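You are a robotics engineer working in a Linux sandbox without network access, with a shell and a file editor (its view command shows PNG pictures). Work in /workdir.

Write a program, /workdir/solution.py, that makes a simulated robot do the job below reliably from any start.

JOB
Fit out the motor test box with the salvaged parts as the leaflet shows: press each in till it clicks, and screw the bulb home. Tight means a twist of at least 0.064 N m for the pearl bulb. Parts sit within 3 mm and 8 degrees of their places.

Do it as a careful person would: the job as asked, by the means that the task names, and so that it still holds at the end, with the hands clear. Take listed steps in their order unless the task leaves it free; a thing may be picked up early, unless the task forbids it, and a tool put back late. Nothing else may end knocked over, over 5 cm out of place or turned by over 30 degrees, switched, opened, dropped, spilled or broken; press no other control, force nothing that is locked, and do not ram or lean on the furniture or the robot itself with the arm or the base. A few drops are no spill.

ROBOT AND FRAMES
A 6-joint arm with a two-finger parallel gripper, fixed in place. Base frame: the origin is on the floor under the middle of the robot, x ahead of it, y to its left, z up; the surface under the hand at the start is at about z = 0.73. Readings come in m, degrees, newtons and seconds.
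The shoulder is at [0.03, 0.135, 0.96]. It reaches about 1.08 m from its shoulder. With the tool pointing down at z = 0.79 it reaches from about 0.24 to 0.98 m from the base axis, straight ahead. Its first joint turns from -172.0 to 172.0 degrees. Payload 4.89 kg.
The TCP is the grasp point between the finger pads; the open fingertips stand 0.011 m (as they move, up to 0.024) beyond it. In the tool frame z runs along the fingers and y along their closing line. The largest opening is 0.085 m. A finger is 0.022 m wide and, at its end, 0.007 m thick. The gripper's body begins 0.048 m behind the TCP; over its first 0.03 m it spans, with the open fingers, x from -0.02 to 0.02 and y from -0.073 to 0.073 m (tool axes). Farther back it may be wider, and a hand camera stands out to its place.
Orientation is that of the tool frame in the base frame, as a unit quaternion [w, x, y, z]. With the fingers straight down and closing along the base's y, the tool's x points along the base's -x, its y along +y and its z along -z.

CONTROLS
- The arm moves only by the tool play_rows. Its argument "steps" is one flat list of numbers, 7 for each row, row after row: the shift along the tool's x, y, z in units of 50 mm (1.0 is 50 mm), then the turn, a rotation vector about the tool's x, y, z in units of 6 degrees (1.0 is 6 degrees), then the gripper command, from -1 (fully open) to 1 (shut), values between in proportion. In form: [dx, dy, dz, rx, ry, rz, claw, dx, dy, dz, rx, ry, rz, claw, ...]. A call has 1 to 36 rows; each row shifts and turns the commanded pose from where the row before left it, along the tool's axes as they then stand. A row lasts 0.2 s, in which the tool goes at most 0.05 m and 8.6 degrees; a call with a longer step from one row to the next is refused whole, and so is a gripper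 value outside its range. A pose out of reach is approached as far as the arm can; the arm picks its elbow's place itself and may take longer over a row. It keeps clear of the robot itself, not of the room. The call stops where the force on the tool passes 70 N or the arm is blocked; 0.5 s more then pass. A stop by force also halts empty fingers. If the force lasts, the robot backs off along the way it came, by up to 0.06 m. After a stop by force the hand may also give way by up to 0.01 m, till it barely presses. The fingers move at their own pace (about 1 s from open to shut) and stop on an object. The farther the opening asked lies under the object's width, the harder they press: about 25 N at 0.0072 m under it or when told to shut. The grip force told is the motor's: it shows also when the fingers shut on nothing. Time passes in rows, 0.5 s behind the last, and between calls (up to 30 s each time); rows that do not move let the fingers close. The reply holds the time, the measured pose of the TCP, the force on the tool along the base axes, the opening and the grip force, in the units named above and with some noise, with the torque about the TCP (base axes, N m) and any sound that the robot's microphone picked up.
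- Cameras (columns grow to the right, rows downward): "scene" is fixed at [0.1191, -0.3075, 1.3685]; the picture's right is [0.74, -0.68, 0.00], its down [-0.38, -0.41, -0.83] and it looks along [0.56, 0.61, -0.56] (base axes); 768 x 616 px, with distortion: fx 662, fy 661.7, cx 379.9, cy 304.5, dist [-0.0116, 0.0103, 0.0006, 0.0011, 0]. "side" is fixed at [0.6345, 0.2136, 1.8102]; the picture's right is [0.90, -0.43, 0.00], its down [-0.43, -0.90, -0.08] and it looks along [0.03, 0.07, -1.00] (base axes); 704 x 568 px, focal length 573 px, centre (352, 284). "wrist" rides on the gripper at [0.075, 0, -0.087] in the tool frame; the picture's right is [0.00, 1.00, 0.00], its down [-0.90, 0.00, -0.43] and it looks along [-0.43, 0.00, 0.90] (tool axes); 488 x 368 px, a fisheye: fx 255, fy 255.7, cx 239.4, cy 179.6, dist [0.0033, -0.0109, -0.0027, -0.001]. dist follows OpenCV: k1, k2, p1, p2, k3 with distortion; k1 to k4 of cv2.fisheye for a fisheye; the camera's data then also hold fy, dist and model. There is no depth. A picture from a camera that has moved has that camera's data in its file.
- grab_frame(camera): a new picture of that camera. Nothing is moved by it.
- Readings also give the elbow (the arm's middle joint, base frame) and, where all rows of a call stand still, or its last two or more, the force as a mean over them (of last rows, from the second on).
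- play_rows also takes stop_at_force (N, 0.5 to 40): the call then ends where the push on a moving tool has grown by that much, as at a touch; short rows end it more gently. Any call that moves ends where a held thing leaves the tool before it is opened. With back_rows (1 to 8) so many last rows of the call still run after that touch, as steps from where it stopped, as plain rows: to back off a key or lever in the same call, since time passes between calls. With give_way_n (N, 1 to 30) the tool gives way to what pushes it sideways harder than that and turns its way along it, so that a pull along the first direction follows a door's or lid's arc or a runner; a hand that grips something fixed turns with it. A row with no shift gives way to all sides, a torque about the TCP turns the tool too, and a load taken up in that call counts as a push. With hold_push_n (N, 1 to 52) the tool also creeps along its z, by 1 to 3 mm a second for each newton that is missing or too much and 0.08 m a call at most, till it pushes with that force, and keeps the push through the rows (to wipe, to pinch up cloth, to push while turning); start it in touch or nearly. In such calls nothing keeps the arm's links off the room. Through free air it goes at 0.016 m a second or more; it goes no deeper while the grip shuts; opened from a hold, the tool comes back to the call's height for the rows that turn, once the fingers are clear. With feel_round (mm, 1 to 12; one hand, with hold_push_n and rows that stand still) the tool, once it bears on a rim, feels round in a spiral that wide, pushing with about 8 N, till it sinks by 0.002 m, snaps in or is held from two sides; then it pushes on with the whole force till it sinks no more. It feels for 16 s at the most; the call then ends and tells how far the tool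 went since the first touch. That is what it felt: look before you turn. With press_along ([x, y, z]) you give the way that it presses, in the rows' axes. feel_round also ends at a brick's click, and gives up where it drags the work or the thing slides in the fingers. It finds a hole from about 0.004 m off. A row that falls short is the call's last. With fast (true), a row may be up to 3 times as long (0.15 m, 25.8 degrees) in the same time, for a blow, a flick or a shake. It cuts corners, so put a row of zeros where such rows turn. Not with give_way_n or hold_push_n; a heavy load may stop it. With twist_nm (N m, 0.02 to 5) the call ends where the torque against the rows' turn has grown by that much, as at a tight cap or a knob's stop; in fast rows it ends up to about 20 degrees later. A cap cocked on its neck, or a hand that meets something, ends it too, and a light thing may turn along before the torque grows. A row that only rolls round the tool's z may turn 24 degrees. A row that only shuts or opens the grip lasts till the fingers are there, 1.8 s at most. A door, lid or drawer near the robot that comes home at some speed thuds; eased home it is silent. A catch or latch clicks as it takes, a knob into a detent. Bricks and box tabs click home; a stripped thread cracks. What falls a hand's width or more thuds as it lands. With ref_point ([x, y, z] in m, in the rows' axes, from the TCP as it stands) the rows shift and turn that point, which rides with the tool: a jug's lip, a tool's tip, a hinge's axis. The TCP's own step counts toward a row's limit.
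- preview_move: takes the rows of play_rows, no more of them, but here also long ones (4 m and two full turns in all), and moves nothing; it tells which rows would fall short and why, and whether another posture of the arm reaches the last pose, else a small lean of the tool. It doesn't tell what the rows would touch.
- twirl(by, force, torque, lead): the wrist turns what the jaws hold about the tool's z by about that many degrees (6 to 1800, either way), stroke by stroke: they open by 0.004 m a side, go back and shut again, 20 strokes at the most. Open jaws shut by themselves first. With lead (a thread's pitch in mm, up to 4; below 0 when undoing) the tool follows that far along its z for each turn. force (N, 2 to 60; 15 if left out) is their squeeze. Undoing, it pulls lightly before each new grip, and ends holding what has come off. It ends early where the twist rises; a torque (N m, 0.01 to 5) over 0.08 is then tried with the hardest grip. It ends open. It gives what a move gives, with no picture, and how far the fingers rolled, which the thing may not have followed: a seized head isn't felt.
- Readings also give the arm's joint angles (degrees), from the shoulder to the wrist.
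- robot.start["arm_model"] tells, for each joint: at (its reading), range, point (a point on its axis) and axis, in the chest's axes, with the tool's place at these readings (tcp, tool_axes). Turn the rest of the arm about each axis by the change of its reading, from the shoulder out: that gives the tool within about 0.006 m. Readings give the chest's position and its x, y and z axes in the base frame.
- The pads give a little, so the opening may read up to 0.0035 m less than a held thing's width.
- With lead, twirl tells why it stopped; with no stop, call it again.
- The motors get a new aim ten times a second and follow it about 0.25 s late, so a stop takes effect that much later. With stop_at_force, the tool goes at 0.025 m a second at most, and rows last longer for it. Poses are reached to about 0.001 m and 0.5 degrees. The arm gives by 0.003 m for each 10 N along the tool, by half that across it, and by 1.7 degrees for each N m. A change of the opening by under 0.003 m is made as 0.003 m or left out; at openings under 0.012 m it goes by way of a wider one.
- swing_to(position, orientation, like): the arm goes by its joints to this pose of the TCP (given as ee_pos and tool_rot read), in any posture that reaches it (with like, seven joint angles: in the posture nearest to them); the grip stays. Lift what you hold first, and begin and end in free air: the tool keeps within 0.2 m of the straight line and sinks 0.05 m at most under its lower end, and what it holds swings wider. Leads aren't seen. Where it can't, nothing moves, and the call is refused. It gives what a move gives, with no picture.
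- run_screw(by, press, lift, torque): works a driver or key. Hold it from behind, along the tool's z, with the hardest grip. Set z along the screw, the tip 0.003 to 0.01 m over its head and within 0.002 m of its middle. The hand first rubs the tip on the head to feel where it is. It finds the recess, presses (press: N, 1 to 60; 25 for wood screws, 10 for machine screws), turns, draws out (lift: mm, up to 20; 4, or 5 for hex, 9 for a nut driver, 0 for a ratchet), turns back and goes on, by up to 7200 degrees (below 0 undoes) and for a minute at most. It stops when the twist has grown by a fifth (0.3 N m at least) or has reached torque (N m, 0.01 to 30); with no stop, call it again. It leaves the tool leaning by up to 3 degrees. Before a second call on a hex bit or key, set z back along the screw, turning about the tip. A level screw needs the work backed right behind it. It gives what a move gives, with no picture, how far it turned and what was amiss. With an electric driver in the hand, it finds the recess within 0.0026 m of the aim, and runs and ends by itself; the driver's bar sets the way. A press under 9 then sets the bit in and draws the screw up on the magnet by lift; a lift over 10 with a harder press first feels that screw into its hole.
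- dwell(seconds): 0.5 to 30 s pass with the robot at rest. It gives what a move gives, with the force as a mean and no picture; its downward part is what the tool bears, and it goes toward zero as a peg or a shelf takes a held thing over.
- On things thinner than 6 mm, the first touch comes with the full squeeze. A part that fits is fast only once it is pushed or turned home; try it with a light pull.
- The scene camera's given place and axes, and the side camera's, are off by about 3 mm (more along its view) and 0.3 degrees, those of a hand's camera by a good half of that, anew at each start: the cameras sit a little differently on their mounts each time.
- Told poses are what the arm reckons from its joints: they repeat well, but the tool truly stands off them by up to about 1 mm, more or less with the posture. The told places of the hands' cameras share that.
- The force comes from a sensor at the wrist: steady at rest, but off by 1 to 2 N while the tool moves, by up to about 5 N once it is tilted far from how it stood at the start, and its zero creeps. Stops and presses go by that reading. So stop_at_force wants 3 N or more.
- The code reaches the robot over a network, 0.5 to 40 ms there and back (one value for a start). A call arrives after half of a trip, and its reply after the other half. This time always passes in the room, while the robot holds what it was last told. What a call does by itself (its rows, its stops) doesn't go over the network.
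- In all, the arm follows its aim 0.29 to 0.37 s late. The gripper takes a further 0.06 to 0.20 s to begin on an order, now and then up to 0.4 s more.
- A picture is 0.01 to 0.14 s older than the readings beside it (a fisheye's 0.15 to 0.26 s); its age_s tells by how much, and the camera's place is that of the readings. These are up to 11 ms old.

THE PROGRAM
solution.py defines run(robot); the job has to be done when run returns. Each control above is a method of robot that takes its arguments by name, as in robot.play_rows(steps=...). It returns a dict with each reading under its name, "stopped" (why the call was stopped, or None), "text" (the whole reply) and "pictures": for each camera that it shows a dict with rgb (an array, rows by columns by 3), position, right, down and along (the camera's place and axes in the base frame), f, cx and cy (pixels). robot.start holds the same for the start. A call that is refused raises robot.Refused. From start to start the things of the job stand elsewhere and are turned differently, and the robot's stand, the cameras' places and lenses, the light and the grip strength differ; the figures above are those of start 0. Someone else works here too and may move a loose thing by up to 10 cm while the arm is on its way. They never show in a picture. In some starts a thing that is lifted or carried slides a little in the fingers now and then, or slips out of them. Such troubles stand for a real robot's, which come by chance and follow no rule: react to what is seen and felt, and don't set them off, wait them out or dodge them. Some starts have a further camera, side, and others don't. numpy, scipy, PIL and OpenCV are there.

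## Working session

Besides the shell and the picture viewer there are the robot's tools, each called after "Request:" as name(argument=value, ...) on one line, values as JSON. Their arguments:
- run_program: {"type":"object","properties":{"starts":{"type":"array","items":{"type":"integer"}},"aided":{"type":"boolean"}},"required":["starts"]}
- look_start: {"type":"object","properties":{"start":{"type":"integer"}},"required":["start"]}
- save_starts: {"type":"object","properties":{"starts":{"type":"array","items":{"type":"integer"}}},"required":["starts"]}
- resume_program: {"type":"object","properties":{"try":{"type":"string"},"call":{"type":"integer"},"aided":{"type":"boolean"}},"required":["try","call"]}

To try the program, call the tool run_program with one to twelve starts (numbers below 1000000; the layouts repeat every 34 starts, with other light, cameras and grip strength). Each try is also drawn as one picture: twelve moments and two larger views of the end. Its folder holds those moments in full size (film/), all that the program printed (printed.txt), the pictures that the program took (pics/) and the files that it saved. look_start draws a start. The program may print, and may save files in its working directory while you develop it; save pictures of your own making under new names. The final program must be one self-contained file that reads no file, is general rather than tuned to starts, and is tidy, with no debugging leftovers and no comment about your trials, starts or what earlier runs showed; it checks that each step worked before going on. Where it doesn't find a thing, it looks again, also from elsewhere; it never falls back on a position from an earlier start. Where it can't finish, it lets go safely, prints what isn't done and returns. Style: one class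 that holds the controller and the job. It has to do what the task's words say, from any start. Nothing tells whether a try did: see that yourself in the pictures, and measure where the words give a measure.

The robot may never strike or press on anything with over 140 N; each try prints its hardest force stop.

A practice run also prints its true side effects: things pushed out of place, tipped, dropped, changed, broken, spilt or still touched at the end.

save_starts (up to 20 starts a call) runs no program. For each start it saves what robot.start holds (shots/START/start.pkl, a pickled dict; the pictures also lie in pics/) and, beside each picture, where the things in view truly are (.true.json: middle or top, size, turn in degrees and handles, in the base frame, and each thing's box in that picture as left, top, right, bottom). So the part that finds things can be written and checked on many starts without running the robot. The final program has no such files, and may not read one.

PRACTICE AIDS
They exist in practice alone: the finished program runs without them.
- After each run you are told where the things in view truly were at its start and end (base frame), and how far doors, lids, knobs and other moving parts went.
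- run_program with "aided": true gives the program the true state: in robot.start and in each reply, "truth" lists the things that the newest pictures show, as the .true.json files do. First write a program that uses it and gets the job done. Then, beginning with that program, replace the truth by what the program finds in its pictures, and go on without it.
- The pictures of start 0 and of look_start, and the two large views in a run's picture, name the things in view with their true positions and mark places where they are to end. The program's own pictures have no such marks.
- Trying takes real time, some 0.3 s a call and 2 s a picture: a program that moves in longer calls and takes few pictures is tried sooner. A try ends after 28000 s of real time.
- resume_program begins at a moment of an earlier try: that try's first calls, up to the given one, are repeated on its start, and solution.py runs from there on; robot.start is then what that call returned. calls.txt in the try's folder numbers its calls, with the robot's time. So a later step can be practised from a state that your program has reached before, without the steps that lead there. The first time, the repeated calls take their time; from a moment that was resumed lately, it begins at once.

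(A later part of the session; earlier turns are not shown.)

```bash
cd /workdir && wc -l src/*.py && cat build.py
```

```text
  248 src/10_geometry.py
   87 src/20_things.py
  159 src/30_camera.py
  445 src/40_parts.py
   90 src/50_paths.py
  220 src/60_grasps.py
  202 src/70_control.py
  349 src/80_job.py
 1800 total
import glob,sys
s=''.join(open(f).read() for f in sorted(glob.glob('/workdir/src/*.py')))
for f in sys.argv[1:]: s+='\n\n'+open(f).read()
open('/workdir/solution.py','w').write(s); compile(s,'solution.py','exec'); print(len(s.splitlines()),'lines')
```

```bash
cd /workdir && cat src/80_job.py
```

```text
    def spot_missing(self, least_quality, false_places=()):
        """Search the views for the parts whose places are not known."""
        missing = [part for part in self.parts if part.pose is None]
        for name, fit in survey([part.name for part in missing], self.views, self.board, self.obstacles(), false_places):
            if fit.quality > least_quality:
                next(part for part in missing if part.name == name and part.pose is None).pose = fit.pose

    def measure(self, part):
        """Look at a part from several sides and fit its pose; None if it is not near its last place."""
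        kind, solids, pose, fit = part.kind, self.obstacles(part), part.pose, None
        self.views = []
        for count in range(1, 7):
            if fit and fit.quality > GOOD_FIT:
                self.look_at(carry(pose, kind.telltales), solids + placed(pose, kind.body))
            else:
                self.look_at(middle_of(kind, pose) + lattice((-0.01, 0.01), (-0.01, 0.01), [0]), solids)
            if count < 3 or len(self.views) < 2:
                continue
            fit = locate(kind, self.views, middle_of(kind, pose), solids, pose, 40)
            if not fit or fit.quality < POOR_FIT:
                return None
            for stand in self.board @ holder_poses(part.name):
                if kind.round and length(fit.pose[:3, 3] - stand[:3, 3]) < 0.003 and tilt_of(fit.pose) < 4:
                    fit.pose, fit.lead = shifted(stand, fit.pose[:3, 3] - stand[:3, 3]), np.inf
            pose = fit.pose
            if fit.quality > SURE_FIT and (fit.lead > SURE_LEAD or self.in_socket(part, pose)):
                break
        return fit if fit and fit.quality > GOOD_FIT else None

    def inspect(self, part):
        """Find out how a part lies now, searching for it if it has gone; tells whether its turn is certain."""
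        self.shape_hand(FULL_OPENING)
        false_places = []
        for _ in range(4):
            if part.pose is None and self.views:
                self.spot_missing(GOOD_FIT)
            if part.pose is None:
                self.look_at_box()
                self.sweep(WORK_AREA)
                self.spot_missing(GOOD_FIT, false_places)
            if part.pose is None:
                self.sweep(OUTSKIRTS)
                self.spot_missing(POOR_FIT, false_places)
            if part.pose is None:
                break
            fit = self.measure(part)
            if fit:
                part.pose = fit.pose
                return fit.lead > SURE_LEAD
            false_places.append(middle_of(part.kind, part.pose))
            part.pose = None
        self.views = []
        raise LookupError("it was not found")

    def lies_there(self, part):
        """Check with one picture that a part is where it is thought to be."""
        fit = glance(part.kind, self.look(), part.pose, self.obstacles(part))
        return fit.quality > POOR_FIT and fit.shift < 0.003

    def in_socket(self, part, pose):
        """Whether a part in this pose stands in its socket, home or not."""
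        offset = inverse(self.box @ part.socket) @ pose
        return length(offset[:2, 3]) < 0.006 and -0.009 < offset[2, 3] < 0.009 and tilt_of(offset) < 15

    # ------------------------------------------------------------ handling

    def roomy_opening(self, tool, width, solids):
        """The widest opening, up to a comfortable one, with which the fingers pass in and out at a pose."""
        openings = np.minimum(width + FINGER_PLAY + np.array([0.014, 0.01, 0.006, 0.003, 0]), FULL_OPENING)
        way = np.array([above(tool, height) for height in (0, 0.01, 0.02, HOVER)])
        room = np.array([clearance(way, opening, solids, limit=0.003).min() for opening in openings])
        return openings[(room > room.max() - 0.0007).argmax()]

    def pick_up(self, part, move):
        grasp = move.source.pose @ move.grasp
        part.tried += [grasp, move.target.pose @ move.grasp]
        self.shape_hand(self.roomy_opening(grasp, move.width, self.obstacles(part)))
        self.travel(above(grasp, HOVER))
        if not self.lies_there(part):
            raise RuntimeError("it has moved")
        self.slide(grasp, stop_at_force=6)
        if not self.is_at(grasp, 2):
            raise RuntimeError("the fingers met something")
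        part.grip = inverse(self.tool) @ move.source.pose
        self.set_opening(move.width - LIGHT_SQUEEZE if part.kind.screws else 0)
        if abs(self.opening - move.width) > 0.003:
            self.set_opening(max(self.opening, move.width) + FINGER_PLAY)
            raise RuntimeError("the fingers did not get hold of it")
        self.held, part.width = part, self.opening
        self.lift()

    def lift(self):
        """Lift the held part; if it is caught by a pin, twist it free round that pin."""
        start, solids = self.aim, self.obstacles(self.held)
        pins = carry(start @ self.held.grip, np.vstack([skin(solid, 0.002) for solid in self.held.kind.pins]))
        caught = pins[gaps(pins, solids).argmin()]
        away = 0.002 * unit((pins.mean(0) - caught) * (1, 1, 0))
        twisted = frame(caught + away) @ about("z", [-20, 20]) @ shifted(start, -caught)
        for pose in (*twisted[clearance(twisted, self.opening, solids) > -0.002], start):
            if not self.slide(shifted(self.aim, HOVER * UP), stop_at_force=15):
                return
            self.check_hold()
            self.box_in_doubt = True
            self.slide(start)
            self.slide(pose, stop_at_force=15)
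        self.let_go()
        raise RuntimeError("it did not come up freely")

    def check_hold(self):
        if self.opening < self.held.width - 0.003:
            self.play([self.aim] * 5)
        if self.opening < max(self.held.width - 0.003 if self.held.kind.screws else 0, 0.0008):
            self.held.pose, self.held, self.views = None, None, []
            raise RuntimeError("it slipped out of the fingers")

    def check_grip(self, least_slide):
        """Look how the held part sits between the fingers, and take a slide into account."""
        self.check_hold()
        part, view = self.held, self.look()
        fit = glance_in_hand(part.kind, view, self.tool @ part.grip, self.opening, self.obstacles(part))
        if fit.quality < HELD_FIT or abs(self.opening - part.width) > 0.003:
            raise RuntimeError("it has turned between the fingers")
        if fit.shift > least_slide:
            part.grip = inverse(self.tool) @ fit.pose

    def tool_for(self, pose, height=0.0):
        """The tool pose that puts the held part at a height over a pose."""
        return shifted(pose, height * UP) @ inverse(self.held.grip)

    def let_go(self):
        part, self.held = self.held, None
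        part.pose = self.tool @ part.grip
        self.set_opening(self.roomy_opening(self.aim, max(self.opening, part.width), self.obstacles(part)))
        self.slide(above(self.aim, HOVER))

    def lay_down(self, pose):
        self.travel(self.tool_for(pose, HOVER))
        self.slide(self.tool_for(pose, -0.001), 0.004, stop_at_force=4)
        self.check_hold()
        self.let_go()

    def put_aside(self):
        """Set the held part down on the table, lying if the grip allows it."""
        kind, solids = self.held.kind, self.obstacles(self.held)
        rests = np.vstack([resting_poses(kind, 15), [frame()]])
        poses = (frame(free_spots(self.board, solids))[:, None, None] @ about("z", np.arange(0, 360, 30))[:, None]
                 @ rests).reshape(-1, 4, 4)
        tools = self.tool_for(poses)
        room = clearance(tools, self.opening + FINGER_PLAY, solids, limit=0.001) * 1000
        self.lay_down(poses[np.argmax(99 * reachable(tools) + room - tools[:, 2, 2] - poses[:, 2, 2])])

    def push(self, force, **options):
        """Press straight down."""
        self.play([self.aim] * 10, hold_push_n=force, press_along=(-self.aim[2, :3]).tolist(), **options)

    def twist_about(self, pose):
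        """The torque on the hand about the vertical through a pose."""
        return (self.torque + np.cross(self.tool[:3, 3] - pose[:3, 3], self.force))[2]

    def pins_are_in(self, pose):
        return (self.tool @ self.held.grip)[2, 3] - pose[2, 3] < 0.005

    def press_onto(self, pose, force, **options):
        """Set the held part's pins on the socket and press; returns how the socket twists the part."""
        self.slide(self.tool_for(pose, PIN_LENGTH + 0.01), stop_at_force=15)
        free = self.twist_about(pose)
        self.slide(self.tool_for(pose, PIN_LENGTH + 0.001), stop_at_force=5)
        self.check_hold()
        self.push(force, **options)
        return self.twist_about(pose) - free

    def feel_turn(self, pose):
        """Turn the held part the way that the socket's lead-in twists it; tells whether its pins dropped in."""
        step = 0
        for _ in range(4):
            twist = self.press_onto(pose, FEEL_FORCE)
            if self.pins_are_in(pose) or abs(twist) < 0.035:
                break
            step = -step / 2 if step * twist < 0 else 4 * np.sign(twist)
            self.held.grip = self.held.grip @ about("z", -step)
        return self.pins_are_in(pose)

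    def plug_in(self, pose):
        """Press the held part into its socket."""
        part = self.held
        self.travel(self.tool_for(pose, HOVER))
        self.check_grip(0.003)
        self.box_in_doubt, self.clicked = True, False
        for attempt, reach in enumerate((3, 3, 5)):
            if (part.kind.round or attempt) and self.feel_turn(pose):
                self.push(PRESS_FORCE)
            else:
                self.press_onto(pose, PRESS_FORCE, feel_round=reach)
            sunk = self.pins_are_in(pose)
            if not self.clicked:
                self.check_grip(0.001)
            if self.clicked or (sunk and self.pins_are_in(pose)):
                self.let_go()
                part.pose = pose
                part.done = self.clicked and self.lies_there(part)
                self.box_in_doubt = not part.done
                return
        raise RuntimeError("it did not go into its socket")

    def straight_over(self, part, height, opening):
        """The pose, fingers down, with the most room at a height on the axis of a part's socket."""
        tools = self.box @ part.socket @ frame(height * UP) @ about("z", np.arange(0, 360, 15)) @ DOWN
        room = clearance(tools, opening, self.obstacles(part), limit=0.008) * reachable(tools)
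        return tools[np.argmax(room / MM - np.abs(arm_joints(tools)[:, 5]))]

    def press_home(self, part):
        """Press a part that stands in its socket home with the fingertips."""
        self.shape_hand(0)
        seated = self.straight_over(part, part.kind.points[:, 2].max() + tip_reach(0), 0)
        self.travel(shifted(seated, HOVER * UP))
        self.clicked = False
        self.slide(seated, 0.004, stop_at_force=4)
        self.push(PRESS_FORCE)
        home = self.clicked or abs(self.tool[2, 3] - seated[2, 3]) < 0.0015
        self.slide(shifted(self.aim, HOVER * UP))
        self.shape_hand(FULL_OPENING)
        part.pose = self.box @ part.socket
        part.done = home and self.lies_there(part)

    def set_bulb(self, pose):
        """Stand the held bulb in its socket."""
        self.travel(self.tool_for(pose, HOVER))
        self.check_grip(0.003)
        self.slide(self.tool_for(pose, 0.025))
        self.slide(self.tool_for(pose, -0.002), 0.004, stop_at_force=4)
        if not self.in_socket(self.held, self.tool @ self.held.grip):
            self.push(6, feel_round=4)
        self.check_hold()
        if not self.in_socket(self.held, self.tool @ self.held.grip):
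            self.box_in_doubt = True
            raise RuntimeError("it did not go into its socket")
        self.let_go()

    def tighten(self, width):
        """Turn the bulb on in small steps; tells whether the twist at the wrist has shown it to be tight."""
        free = self.torque[2]
        self.set_opening(width - LIGHT_SQUEEZE)
        for _ in range(80):
            self.play([self.aim @ about("z", 0.5)])
            if self.torque[2] - free > TIGHT_TWIST:
                return True
        return False

    def screw_home(self, part):
        """Turn the bulb that stands in its socket until it is tight."""
        globe, start = part.kind.body[0], self.box @ part.socket
        width = 2 * globe.half[0]
        self.shape_hand(width + 0.014)
        equator = (part.pose @ globe.pose)[2, 3] - start[2, 3]
        grasp = self.straight_over(part, equator - 0.008 + tip_reach(width), self.opening)
        self.travel(shifted(grasp, HOVER * UP))
        if self.slide(grasp, stop_at_force=6):
            raise RuntimeError("the fingers met something")
        self.read(self.robot.twirl(by=1440, force=15, torque=SNUG_TWIST, lead=THREAD_PITCH))
        self.aim = self.tool
        left_over = part.pose[2, 3] - start[2, 3] + THREAD_LENGTH - (grasp[2, 3] - self.tool[2, 3])
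        tight = self.tighten(width)
        self.set_opening(width + 0.024)
        self.slide(shifted(self.aim, HOVER * UP))
        part.pose = shifted(start, -THREAD_LENGTH * UP)
        part.done = tight and left_over < 0.0025 and self.lies_there(part)

    # ------------------------------------------------------------ the job

    def plan(self, part, direct):
        return plan_move(part.name, part.pose, self.box @ part.socket, self.board, self.obstacles(part),
                         direct, part.tried)

    def clear_way(self, part):
        """Lay aside the nearest loose part that keeps the fingers from the given one."""
        others = [other for other in self.parts if other is not part and other.pose is not None and not other.done]
        others.sort(key=lambda other: length(middle_of(other.kind, other.pose) - middle_of(part.kind, part.pose)))
        for count, other in enumerate(others[:3], 1):
            if source_station(part.name, part.pose, self.obstacles(part, *others[:count])):
                self.inspect(other)
                move = self.plan(other, False)
                if move:
                    self.pick_up(other, move)
                    self.lay_down(move.target.pose)
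                    return
        raise RuntimeError("the fingers cannot get at it")

    def advance(self, part):
        """Take one step with a part: to a better place, into its socket, or home."""
        if self.box_in_doubt:
            self.shape_hand(FULL_OPENING)
            self.look_at_box()
            self.measure_box(100)
            self.box_in_doubt = False
        certain = self.inspect(part)
        if self.in_socket(part, part.pose):
            (self.screw_home if part.kind.screws else self.press_home)(part)
        elif move := self.plan(part, certain):
            self.pick_up(part, move)
            put = self.lay_down if move.target.role == "table" else self.set_bulb if part.kind.screws else self.plug_in
            put(move.target.pose)
        else:
            self.clear_way(part)

    def recover(self):
        """Get the hand clear and empty."""
        self.aim = self.tool
        stuck = self.slide(raised(self.aim, min(self.aim[2, 3] + HOVER, TABLE_HEIGHT + 0.2)), stop_at_force=15)
        if self.held:
            self.check_hold()
            (self.let_go if stuck else self.put_aside)()

    def attempt(self, title, step, *arguments):
        """Take a step, after clearing up what the last one left; returns what went wrong, or None."""
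        try:
            if self.troubled:
                self.recover()
            self.troubled = False
            step(*arguments)
        except (RuntimeError, LookupError, ValueError, cv2.error, self.robot.Refused) as trouble:
            print(f"{title}: {trouble}")
            self.troubled = True
            return trouble
        return None

    def fit(self, part):
        """Keep at a part until it is home or patience runs out."""
        patience = 14
        while patience > 0 and not part.done:
            trouble = self.attempt(part.name, self.advance, part)
            patience -= 5 if isinstance(trouble, LookupError) else 1

    def withdraw(self):
        """Leave the hand empty and high over the table."""
        self.travel(raised(self.aim, TABLE_HEIGHT + 0.25, 0.05))

    def run(self):
        if any(self.attempt("test box", self.find_box) is None for _ in range(2)):
            self.attempt("parts", self.spot_missing, POOR_FIT)
            for part in self.parts:
                self.fit(part)
            self.attempt("arm", self.withdraw)
        left = [part.name for part in self.parts if not part.done]
        print("Not done: " + ", ".join(left) if left else "All parts are home and the bulb is tight.")


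def run(robot):
    cv2.setNumThreads(1)
    BoxFitter(robot).run()
```

```bash
cd /workdir && cat src/70_control.py
```

```text
# ---------------------------------------------------------------- controller and job

FEEL_FORCE, PRESS_FORCE = 8, 28
LIGHT_SQUEEZE = 0.006
THREAD_PITCH = 3.6
SNUG_TWIST, TIGHT_TWIST = 0.075, 0.15
WORK_AREA = [(0.1, 0.17), (0.1, 0.36), (-0.13, 0.33), (-0.13, 0.11), (-0.13, -0.11), (-0.13, -0.33),
             (0.1, -0.36), (0.1, -0.17), (0.1, 0)]
OUTSKIRTS = [(0, -0.42), *((-0.27, y) for y in (-0.4, -0.25, -0.1, 0.05, 0.2, 0.35, 0.5)), (-0.1, 0.5), (0.1, 0.5)]


class BoxFitter:
    """Drives the robot and does the job. A step that does not work out raises RuntimeError."""

    def __init__(self, robot):
        self.robot = robot
        self.mount = CAMERA_MOUNT
        self.box = self.board = self.leaflet = self.held = None
        self.parts = [SimpleNamespace(name=name, kind=kind, socket=socket, pose=None, done=False, tried=[])
                      for name, kind in KINDS.items() for socket in socket_poses(name)]
        self.views, self.hand_masks = [], {}
        self.claw = -1.0
        self.troubled = self.box_in_doubt = self.clicked = False
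        self.read(robot.start)
        self.aim = self.tool

    # ------------------------------------------------------------ moving

    def read(self, reply):
        self.tool = frame(reply["ee_pos"])
        self.tool[:3, :3] = Rotation.from_quat(np.roll(reply["tool_rot"], -1)).as_matrix()
        self.opening, self.force, self.torque = reply["opening"], reply["ft_force"], reply["ft_torque"]
        self.clicked |= "snap" in str(reply.get("heard"))
        return reply

    def is_at(self, pose, slack=1.0):
        return length(self.tool[:3, 3] - pose[:3, 3]) < 0.0013 * slack and angle_between(self.tool, pose) < slack

    def play(self, poses, **options):
        """Run the tool through the poses, a row for each; returns why it stopped early, or None."""
        for first in range(0, len(poses), 36):
            steps = []
            for pose in poses[first:first + 36]:
                step, self.aim = inverse(self.aim) @ pose, pose
                steps += [*(step[:3, 3] / 0.05).tolist(), *(turn_of(step) / 6).tolist(), self.claw]
            stopped = self.read(self.robot.play_rows(steps=steps, **options))["stopped"]
            if stopped:
                break
        drift = inverse(self.aim) @ self.tool
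        share = 0.25 if self.is_at(self.aim) and not stopped else 1
        self.aim = self.aim @ frame(share * drift[:3, 3], share * turn_of(drift))
        return stopped

    def slide(self, goal, shift=0.02, **options):
        """Move in a straight line."""
        return self.play([*straight(self.aim, goal, shift), goal], **options)

    def travel(self, goal):
        """Move to the goal by a way that keeps clear of everything known."""
        load = None if self.held is None else carry(self.held.grip, self.held.kind.points)
        stations = route(self.aim, goal, self.opening, self.obstacles(self.held), load)
        if stations is None:
            raise RuntimeError("there is no free way")
        poses = [self.aim]
        for station in stations:
            poses += [*by_joints(poses[-1], station), station]
        stopped = self.play(poses[1:] + [goal])
        if not stopped and not self.is_at(goal):
            stopped = self.slide(goal, stop_at_force=10)
        if self.held:
            self.check_hold()
        if stopped or not self.is_at(goal, 3):
            raise RuntimeError(f"the arm did not arrive ({stopped})")

    def set_opening(self, opening):
        self.claw = float(np.clip(1 - 2 * opening / FULL_OPENING, -1, 1))
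        self.play([self.aim])

    def shape_hand(self, opening):
        """Change the opening of the empty hand, high enough for the fingers to touch nothing."""
        if abs(opening - self.opening) < 0.001:
            return
        choices = np.array([raised(self.aim, self.aim[2, 3] + rise) for rise in np.arange(0, 0.15, 0.02)])
        room = np.min([clearance(choices, between, self.obstacles(), limit=0.01)
                       for between in np.linspace(self.opening, opening, 5)], 0)
        lowest = (room > room.max() - 0.001).argmax()
        if lowest:
            self.travel(choices[lowest])
        self.set_opening(opening)

    def obstacles(self, *apart):
        """All known solids, apart from those of the given parts."""
        solids = placed(self.board, BOARD_SOLIDS) + placed(self.box, BOX_SOLIDS) + placed(self.leaflet, LEAFLET_SOLIDS)
        for part in self.parts:
            if part.pose is not None and not any(part is other for other in apart):
                solids += placed(part.pose, part.kind.bulk)
        return solids

    # ------------------------------------------------------------ looking

    def look(self):
        """Take a picture with the hand camera and keep it."""
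        picture = self.robot.grab_frame(camera="wrist")["pictures"]["wrist"]
        lens, opening = lens_of(picture), round(self.opening / MM)
        if opening not in self.hand_masks:
            rays = fisheye_rays(lens)
            hand = cast(hand_solids(opening)[:13], self.mount[:3, 3], rays @ self.mount[:3, :3].T)[1]
            hidden = grow(hand >= 0, 2) | grow(hand >= 2, 5) | (rays[..., 2] < np.cos(0.96))
            self.hand_masks[opening] = 1 - hidden.astype(np.float32)
        view = SimpleNamespace(rgb=picture["rgb"], lens=lens, tool=self.tool,
                               pose=self.tool @ self.mount, clear=self.hand_masks[opening])
        view.balance = white_balance(view, self.obstacles(self.held))
        self.views.append(view)
        return view

    def look_from(self, tool):
        """Look from the nearest free pose above the given one or nearer to the robot."""
        choices = np.array([raised(tool, tool[2, 3] + rise, inward)
                            for inward, rise in product((0, 0.02, 0.05, 0.1), (0, 0.03, 0.06))])
        free = reachable(choices) & (clearance(choices, self.opening, self.obstacles()) > 0.025)
        if free.any():
            self.travel(choices[free.argmax()])
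            self.look()

    def look_at(self, points, screens):
        """Look at points past the screens, from close by and from another side than before."""
        target = points.mean(0)
        tools = viewpoints(target)
        tools = tools[reachable(tools)]
        eyes = (tools @ self.mount)[:, :3, 3]
        apart = np.ones(len(tools))
        for view in self.views:
            apart = np.minimum(apart, length(unit(eyes - target) - unit(view.pose[:3, 3] - target)) / 0.85)
        worth = share_in_sight(points, eyes, screens) * (0.1 + apart) * (0.15 / length(eyes - target)) ** 0.6
        order = np.argsort(-worth / (1 + 0.08 * travel_time(self.aim, tools)))
        order = order[worth[order] > 0.05]
        solids = self.obstacles() + [Solid(frame(target), np.full(3, 0.03), "ball")]
        for first in range(0, len(order), 60):
            batch = tools[order[first:first + 60]]
            free = clearance(batch, self.opening, solids) > 0.014
            if free.any():
                self.travel(batch[free.argmax()])
                self.look()
                return

    def look_at_box(self):
        self.views = []
        for yaw, lean, y, far in ((0, 0, 0, 0.3), (-80, 22, -0.06, 0.22), (0, -20, 0, 0.22), (80, 22, 0.06, 0.22)):
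            spot = carry(CAMERA_MOUNT, np.array([(0, -0.1 * far, far)]))[0]
            self.look_from(self.box @ frame((-0.01, y, SOCKET_TOP * MM), (0, 0, yaw))
                           @ about("y", lean) @ DOWN @ frame(-spot))

    def sweep(self, places):
        """Look down on the table from places over the board's frame."""
        for x, y in places:
            self.look_from(self.board @ frame((x, y, 0.2)) @ DOWN)

    def measure_box(self, mount_stiffness):
        """Take over the box's pose and the camera's mount that fit the views, if any do."""
        screens = [solid for part in self.parts if part.pose is not None for solid in placed(part.pose, part.kind.body)]
        for reach, view in product((0.02, 0.12), self.views[:3]):
            _, box = search_box(view, self.box, reach, np.arange(-300 * reach, 300 * reach + 1, 2), 0.003)
            _, box = search_box(view, box, 0.006, np.arange(-2, 2.1, 0.5), 0.0015)
            box, mount, misfit = calibrate(self.views, box, self.mount, mount_stiffness, screens)
            if misfit < 0.5 and len(self.views) > 2:
                break
        else:
            return False
        self.box, self.mount, self.hand_masks = box, mount, {}
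        for view in self.views:
            view.pose = view.tool @ mount
        for part in self.parts:
            part.pose = box @ part.socket if part.done else part.pose
        return True

    def find_box(self):
        """Find box and leaflet from afar, then measure them, and the camera's mount, from close by."""
        pictures = self.robot.start["pictures"]
        for swing in (0, -25, 50):
            if swing:
                self.slide(about("z", swing) @ self.aim, ROW_SHIFT)
                pictures = {name: self.robot.grab_frame(camera=name)["pictures"][name] for name in pictures}
            views = [fixed_view(picture) for picture in pictures.values()]
            found = [search_box(view, frame((0.55, 0.15, TABLE_HEIGHT)), 0.7, np.arange(-180, 180, 6), 0.006)
                     for view in views]
            best = np.argmax([quality for quality, _ in found])
            quality, self.box = search_box(views[best], found[best][1], 0.02, np.arange(-4, 5), 0.003)
            if quality > 0.65:
                self.board = self.box
                self.leaflet = search_leaflet(views, self.box @ frame((0.2, 0, 0)), (7, 25, 5), 0.01)
                self.look_at_box()
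                if self.measure_box(1):
                    break
        else:
            raise RuntimeError("the test box was not found")
        self.board = self.box
        self.sweep(WORK_AREA)
        self.measure_box(1)
        self.board = self.box
        for reach, step in (((6, 6, 4), 0.004), ((4, 4, 4), 0.001)):
            self.leaflet = search_leaflet(self.views, self.leaflet, reach, step)
```

```bash
cd /workdir && cat dev/h_log.py && cat dev/h_exp.py && cat dev/h_drop.py && cat dev/ed.py && cat dev/lg.py && cat dev/an.py
```

```text
import pickle,time,traceback,resource,builtins
np.set_printoptions(precision=1,suppress=True,linewidth=200)
_NAME={'porcelain fuse':'fuse','red jumper link':'jumper link','green pilot light':'pilot light','pearl bulb':'bulb'}
_H={'jumper link':36,'fuse':40.6,'blue relay':38,'black relay':40,'pilot light':46,'yellow capacitor':56,'grey capacitor':68,'bulb':71.5}
_CAP=[1500]
class _Spy:
    def __init__(s,r): s.r=r; s.start=r.start; s.Refused=r.Refused; s.n=0; s.t=0; s.truth=[]; s.last={}; s.pics=0
    def __getattr__(s,name):
        def call(**k):
            if s.t>_CAP[0]: raise SystemError("time cap")
            rep=getattr(s.r,name)(**k); s.n+=1; s.t=rep.get('time',s.t)
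            if name=='grab_frame': s.truth=rep.get('truth',[]); s.pics+=1
            else:
                s.last=rep
                if rep.get('heard') or 'hold_push_n' in k or name=='twirl' or rep['stopped']:
                    _log('     ',name,{a:b for a,b in k.items() if a not in('steps','press_along')},(rep['stopped'] or '')[:70],*[(a[-11:],rep[a]) for a in('heard','the tool went since the first touch','mean force','opening','fingers rolled') if a in rep])
            return rep
        return call
def _log(*a):
    with open('log.txt','a') as f: builtins.print('[%d %.0f p%d]'%(_R.n,_R.t,_R.pics),*a,file=f)
def print(*a): builtins.print(*a); _log('!!',*a)
def _true(part,pose):
    if pose is None: return None
    c=carry(pose,np.array([[0,0,_H[part.name]/2000]]))[0]
    T=[t for t in _R.truth if _NAME.get(t['name'],t['name'])==part.name]
    return min(T,key=lambda t:length(c-t['centre'])) if T else None
def _err(part,pose):
    t=_true(part,pose)
    if t is None: return ''
    c=carry(pose,np.array([[0,0,_H[part.name]/2000]]))[0]; yaw=np.degrees(np.arctan2(-pose[1,1],-pose[0,1])); m=360 if part.kind.label else 180
    return 'ERR %s tilt %.0f/%d yaw %.0f'%((t['centre']-c)*1000,tilt_of(pose),t['tilt'],(t['yaw']-yaw+m/2)%m-m/2)
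def _plain(v): return dict(rgb=v.rgb,lens=tuple(v.lens),tool=v.tool,pose=v.pose,clear=v.clear>0,balance=v.balance)
def _state(f): return dict(rig=f.box,board=f.board,leaflet=f.leaflet,mount=f.mount,aim=f.aim,tool=f.tool,claw=f.claw,opening=f.opening,parts=[{k:v for k,v in vars(p).items() if k!='kind'} for p in f.parts],held=[p is f.held for p in f.parts],truth=_R.truth,n=_R.n)
def _dump(f,tag,part,views,**k):
    pickle.dump(dict(_state(f),views=[_plain(v) for v in views],part=[p is part for p in f.parts].index(True),**k),open('%s_%03d.pkl'%(tag,_R.n),'wb'))
def _wrap(name,after=None,before=None):
    orig=getattr(BoxFitter,name)
    def w(self,*a,**k):
        b=before(self,*a) if before else None
        r=orig(self,*a,**k)
        if after: after(self,r,*a)
        return r
    setattr(BoxFitter,name,w)
def _rigpos(f,p): return (inverse(f.box)@p)[:3,3]*1000
_glance=glance; _G=[None]
_gh=glance_in_hand
def glance_in_hand(*a,**k): _G[0]=_gh(*a,**k); _log('  in hand q%.2f shift %.1f'%(_G[0].quality,_G[0].shift*1000),_err(_F[0].held,a[2]),_err(_F[0].held,_G[0].pose) if _G[0].shift>.003 else ''); _dump(_F[0],'hand',_F[0].held,[a[1]],grip0=_F[0].held.grip); return _G[0]
_F=[None]
_wrap('__init__',lambda f,r,*a:_F.__setitem__(0,f))
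_wrap('measure_box',lambda f,r,*a:_log('  box',r,(inverse(f.board)@f.box)[:3,3]*1000,'%.2f'%turn_of(inverse(f.board)@f.box)[2]))
def glance(*a,**k): _G[0]=_glance(*a,**k); return _G[0]
_wrap('advance',before=lambda f,p:(_log('==',p.name),_dump(f,'adv',p,[])))
_wrap('measure',lambda f,r,p:(_log('  measure',len(f.views),'views',r and 'q%.2f lead %.0f at %s %s'%(r.quality,r.lead,_rigpos(f,r.pose),_err(p,r.pose) or 'tilt %.0f'%tilt_of(r.pose))),len(f.views)==3 and r or _dump(f,'meas',p,f.views)))
_wrap('lies_there',lambda f,r,p:(_log('  lies_there',r,'q%.2f shift %.1f'%(_G[0].quality,_G[0].shift*1000),_err(p,p.pose)),_dump(f,'lies',p,f.views[-1:])))
_wrap('pick_up',before=lambda f,p,m:_log('  pick -> %s worth %.2f width %.0f lean %.0f,%.0f'%(m.target.role,m.worth,m.width*1000,180-tilt_of(p.pose@m.grasp),180-tilt_of(m.target.pose@m.grasp))))
_wrap('sweep',before=lambda f,*a:_log('  sweep'))
_wrap('spot_missing',lambda f,r,*a:_log('  missing after survey',[p.name for p in f.parts if p.pose is None]),lambda f,*a:_dump(f,'surv',next(p for p in f.parts if p.pose is None),f.views))
for _n in('press_home','screw_home','put_aside','clear_way'): _wrap(_n,before=lambda f,*a,_n=_n:_log('  '+_n))
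def run(robot):
    global _R
    cv2.setNumThreads(1); _R=_Spy(robot); t0=time.time()
    try: BoxFitter(_R).run()
    except Exception: print(traceback.format_exc()[-900:])
    print('sim %.0f real %.0f cpu %.0f mem %d'%(_R.t,time.time()-t0,time.process_time(),resource.getrusage(0).ru_maxrss/1024)); builtins.print(' '*1500)
def restore(robot,path):
    global _R
    cv2.setNumThreads(1); _R=_Spy(robot); d=pickle.load(open(path,'rb')); _R.n=d['n']
    _R.start=robot.dwell(seconds=.5); _R.n+=1; f=BoxFitter(_R)
    f.box=d['rig']
    for k in('leaflet','mount','aim','claw'): setattr(f,k,d[k])
    f.board=d.get('board',d['rig'])
    f.parts=[SimpleNamespace(kind=KINDS[p['name']],**p) for p in d['parts']]
    f.held=f.parts[d['held'].index(True)] if any(d['held']) else None
    return f,f.parts[d['part']]
import os
def run(robot):
    st=os.getcwd().split('start')[-1]
    f,p=restore(robot,{'32':'/workdir/runs/023_start32/hand_183.pkl','34':'/workdir/runs/023_start34/hand_270.pkl'}[st])
    S=f.box@p.socket@about('z',[0,180]); pose=S[angle_between(S,f.tool@p.grip).argmin()]
    def peck(x,y,a,F=8):
        q=shifted(pose,(x*MM,y*MM,0))@about('z',a); tw=f.press_onto(q,F); d=12-((f.tool@p.grip)[2,3]-pose[2,3])*1000; Fo=np.array(f.force)
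        f.slide(f.tool_for(q,.022)); f.look()
        builtins.print(x,y,a,'d%.1f tw%d'%(d,tw*1000),Fo-f.force,_err(p,f.tool@p.grip)[4:].replace('tilt ','').replace('yaw ','').replace('  ',' '))
    if st=='32':
        for x,y in((0,0),(0,1),(0,2),(0,3),(0,4),(0,-1),(0,-2),(1,1),(2,1),(3,1),(-2,1),(-3,1),(0,0)): peck(x,y,0)
    else:
        for x,y,a in [(0,0,a) for a in(8,4,0,-4,-8,-11,-14,-18,-22)]+[(1.5,0,-11),(-1.5,0,-11),(0,1.5,-11),(0,-1.5,-11),(1.5,0,0),(-1.5,0,0),(0,1.5,0),(0,-1.5,0)]: peck(x,y,a)
import random
_CAP[0]=2200
_play=BoxFitter.play; _dropped=set(); _rng=random.Random()
def _dplay(self,poses,**o):
    p=self.held
    if p and not o and len(poses)>8 and id(p) not in _dropped and not p.kind.screws:
        _dropped.add(id(p))
        if _rng.random()<.45:
            k=int(len(poses)*_rng.uniform(.35,1))-3; k=max(k,1)
            _play(self,poses[:k]); c=self.claw
            _log('  DROP at',_rigpos(self,self.tool@p.grip))
            self.claw=1-2*(self.opening+.02)/FULL_OPENING; _play(self,poses[k:k+2]); self.slide(shifted(self.aim,.03*UP)); self.claw=c; _play(self,[self.aim])
            return 'dropped'
    return _play(self,poses,**o)
BoxFitter.play=_dplay
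_plan=BoxFitter.plan; _laid=[]
def _dplan(self,part,direct):
    if part.kind.screws and not _laid: _laid.append(1); direct=False
    return _plan(self,part,direct)
BoxFitter.plan=_dplan
def edit(f,*pairs):
    s=open('/workdir/'+f).read()
    for a,b in pairs:
        if isinstance(a,tuple): i=s.index(a[0]); j=s.index(a[1],i+1) if a[1] else len(s); s=s[:i]+b+s[j:]; continue
        assert a in s,(f,a)
        s=s.replace(a,b)
    open('/workdir/'+f,'w').write(s)
import sys,re,glob
for f in sys.argv[1:]:
    s=open(f if f.endswith('txt') else f'/workdir/runs/{f}/log.txt').read()
    s=s.replace("play_rows {'hold_push_n': 28, 'feel_round': 3}",'PUSH').replace("play_rows ","")
    s=re.sub(r"stopped in row \d+: it sank and bears again, or is held from two sides;",'sank',s)
    s=re.sub(r"stopped in row (\d+): the force on the tool changed by as much as was \w*",r'touch\1',s)
    s=re.sub(r"\[(\d+) \d+ p\d+\] ==",r"\1==",s); s=re.sub(r"\n\[\d+ \d+ p\d+\] +"," | ",s)
    s=s.replace("('heard', ","(").replace("'first touch', ","").replace("'mean force', ","F").replace("'opening', ","").replace("0.00",".00").replace('lies_there','lies')
    s=re.sub(r" +"," ",s)
    print(s)
# show only the steps with anomalies
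import sys,subprocess,glob,re,os
for d in sorted(sum([glob.glob(f'/workdir/runs/{a}*') for a in sys.argv[1:]],[])):
    if not os.path.exists(d+'/log.txt'): continue
    s=subprocess.run(['python3','/workdir/dev/lg.py',d+'/log.txt'],capture_output=True,text=True).stdout
    for l in s.splitlines():
        l=re.sub(r" \| !! (All parts|sim).*","",l)
        if re.search(r"!!|blocked|None|False|press_home|clear_way|thud|sweep.*measure",l) or l.count('PUSH')>l.count('snap'):
            l=re.sub(r"(lies True q\S+ shift \S+) ERR[^|]*",r"\1 ",l)
            l=re.sub(r"\{'hold_push_n': 8\}[^|]*\| ","f ",l); l=re.sub(r"\(F\[[^)]*\) ","",l)
            l=l.replace('the held thing left the tool; the commanded pose is','LEFT').replace('now the measured one','').replace("{'stop_at_force': ","s{")
            print(d.split('start')[1],l)
```

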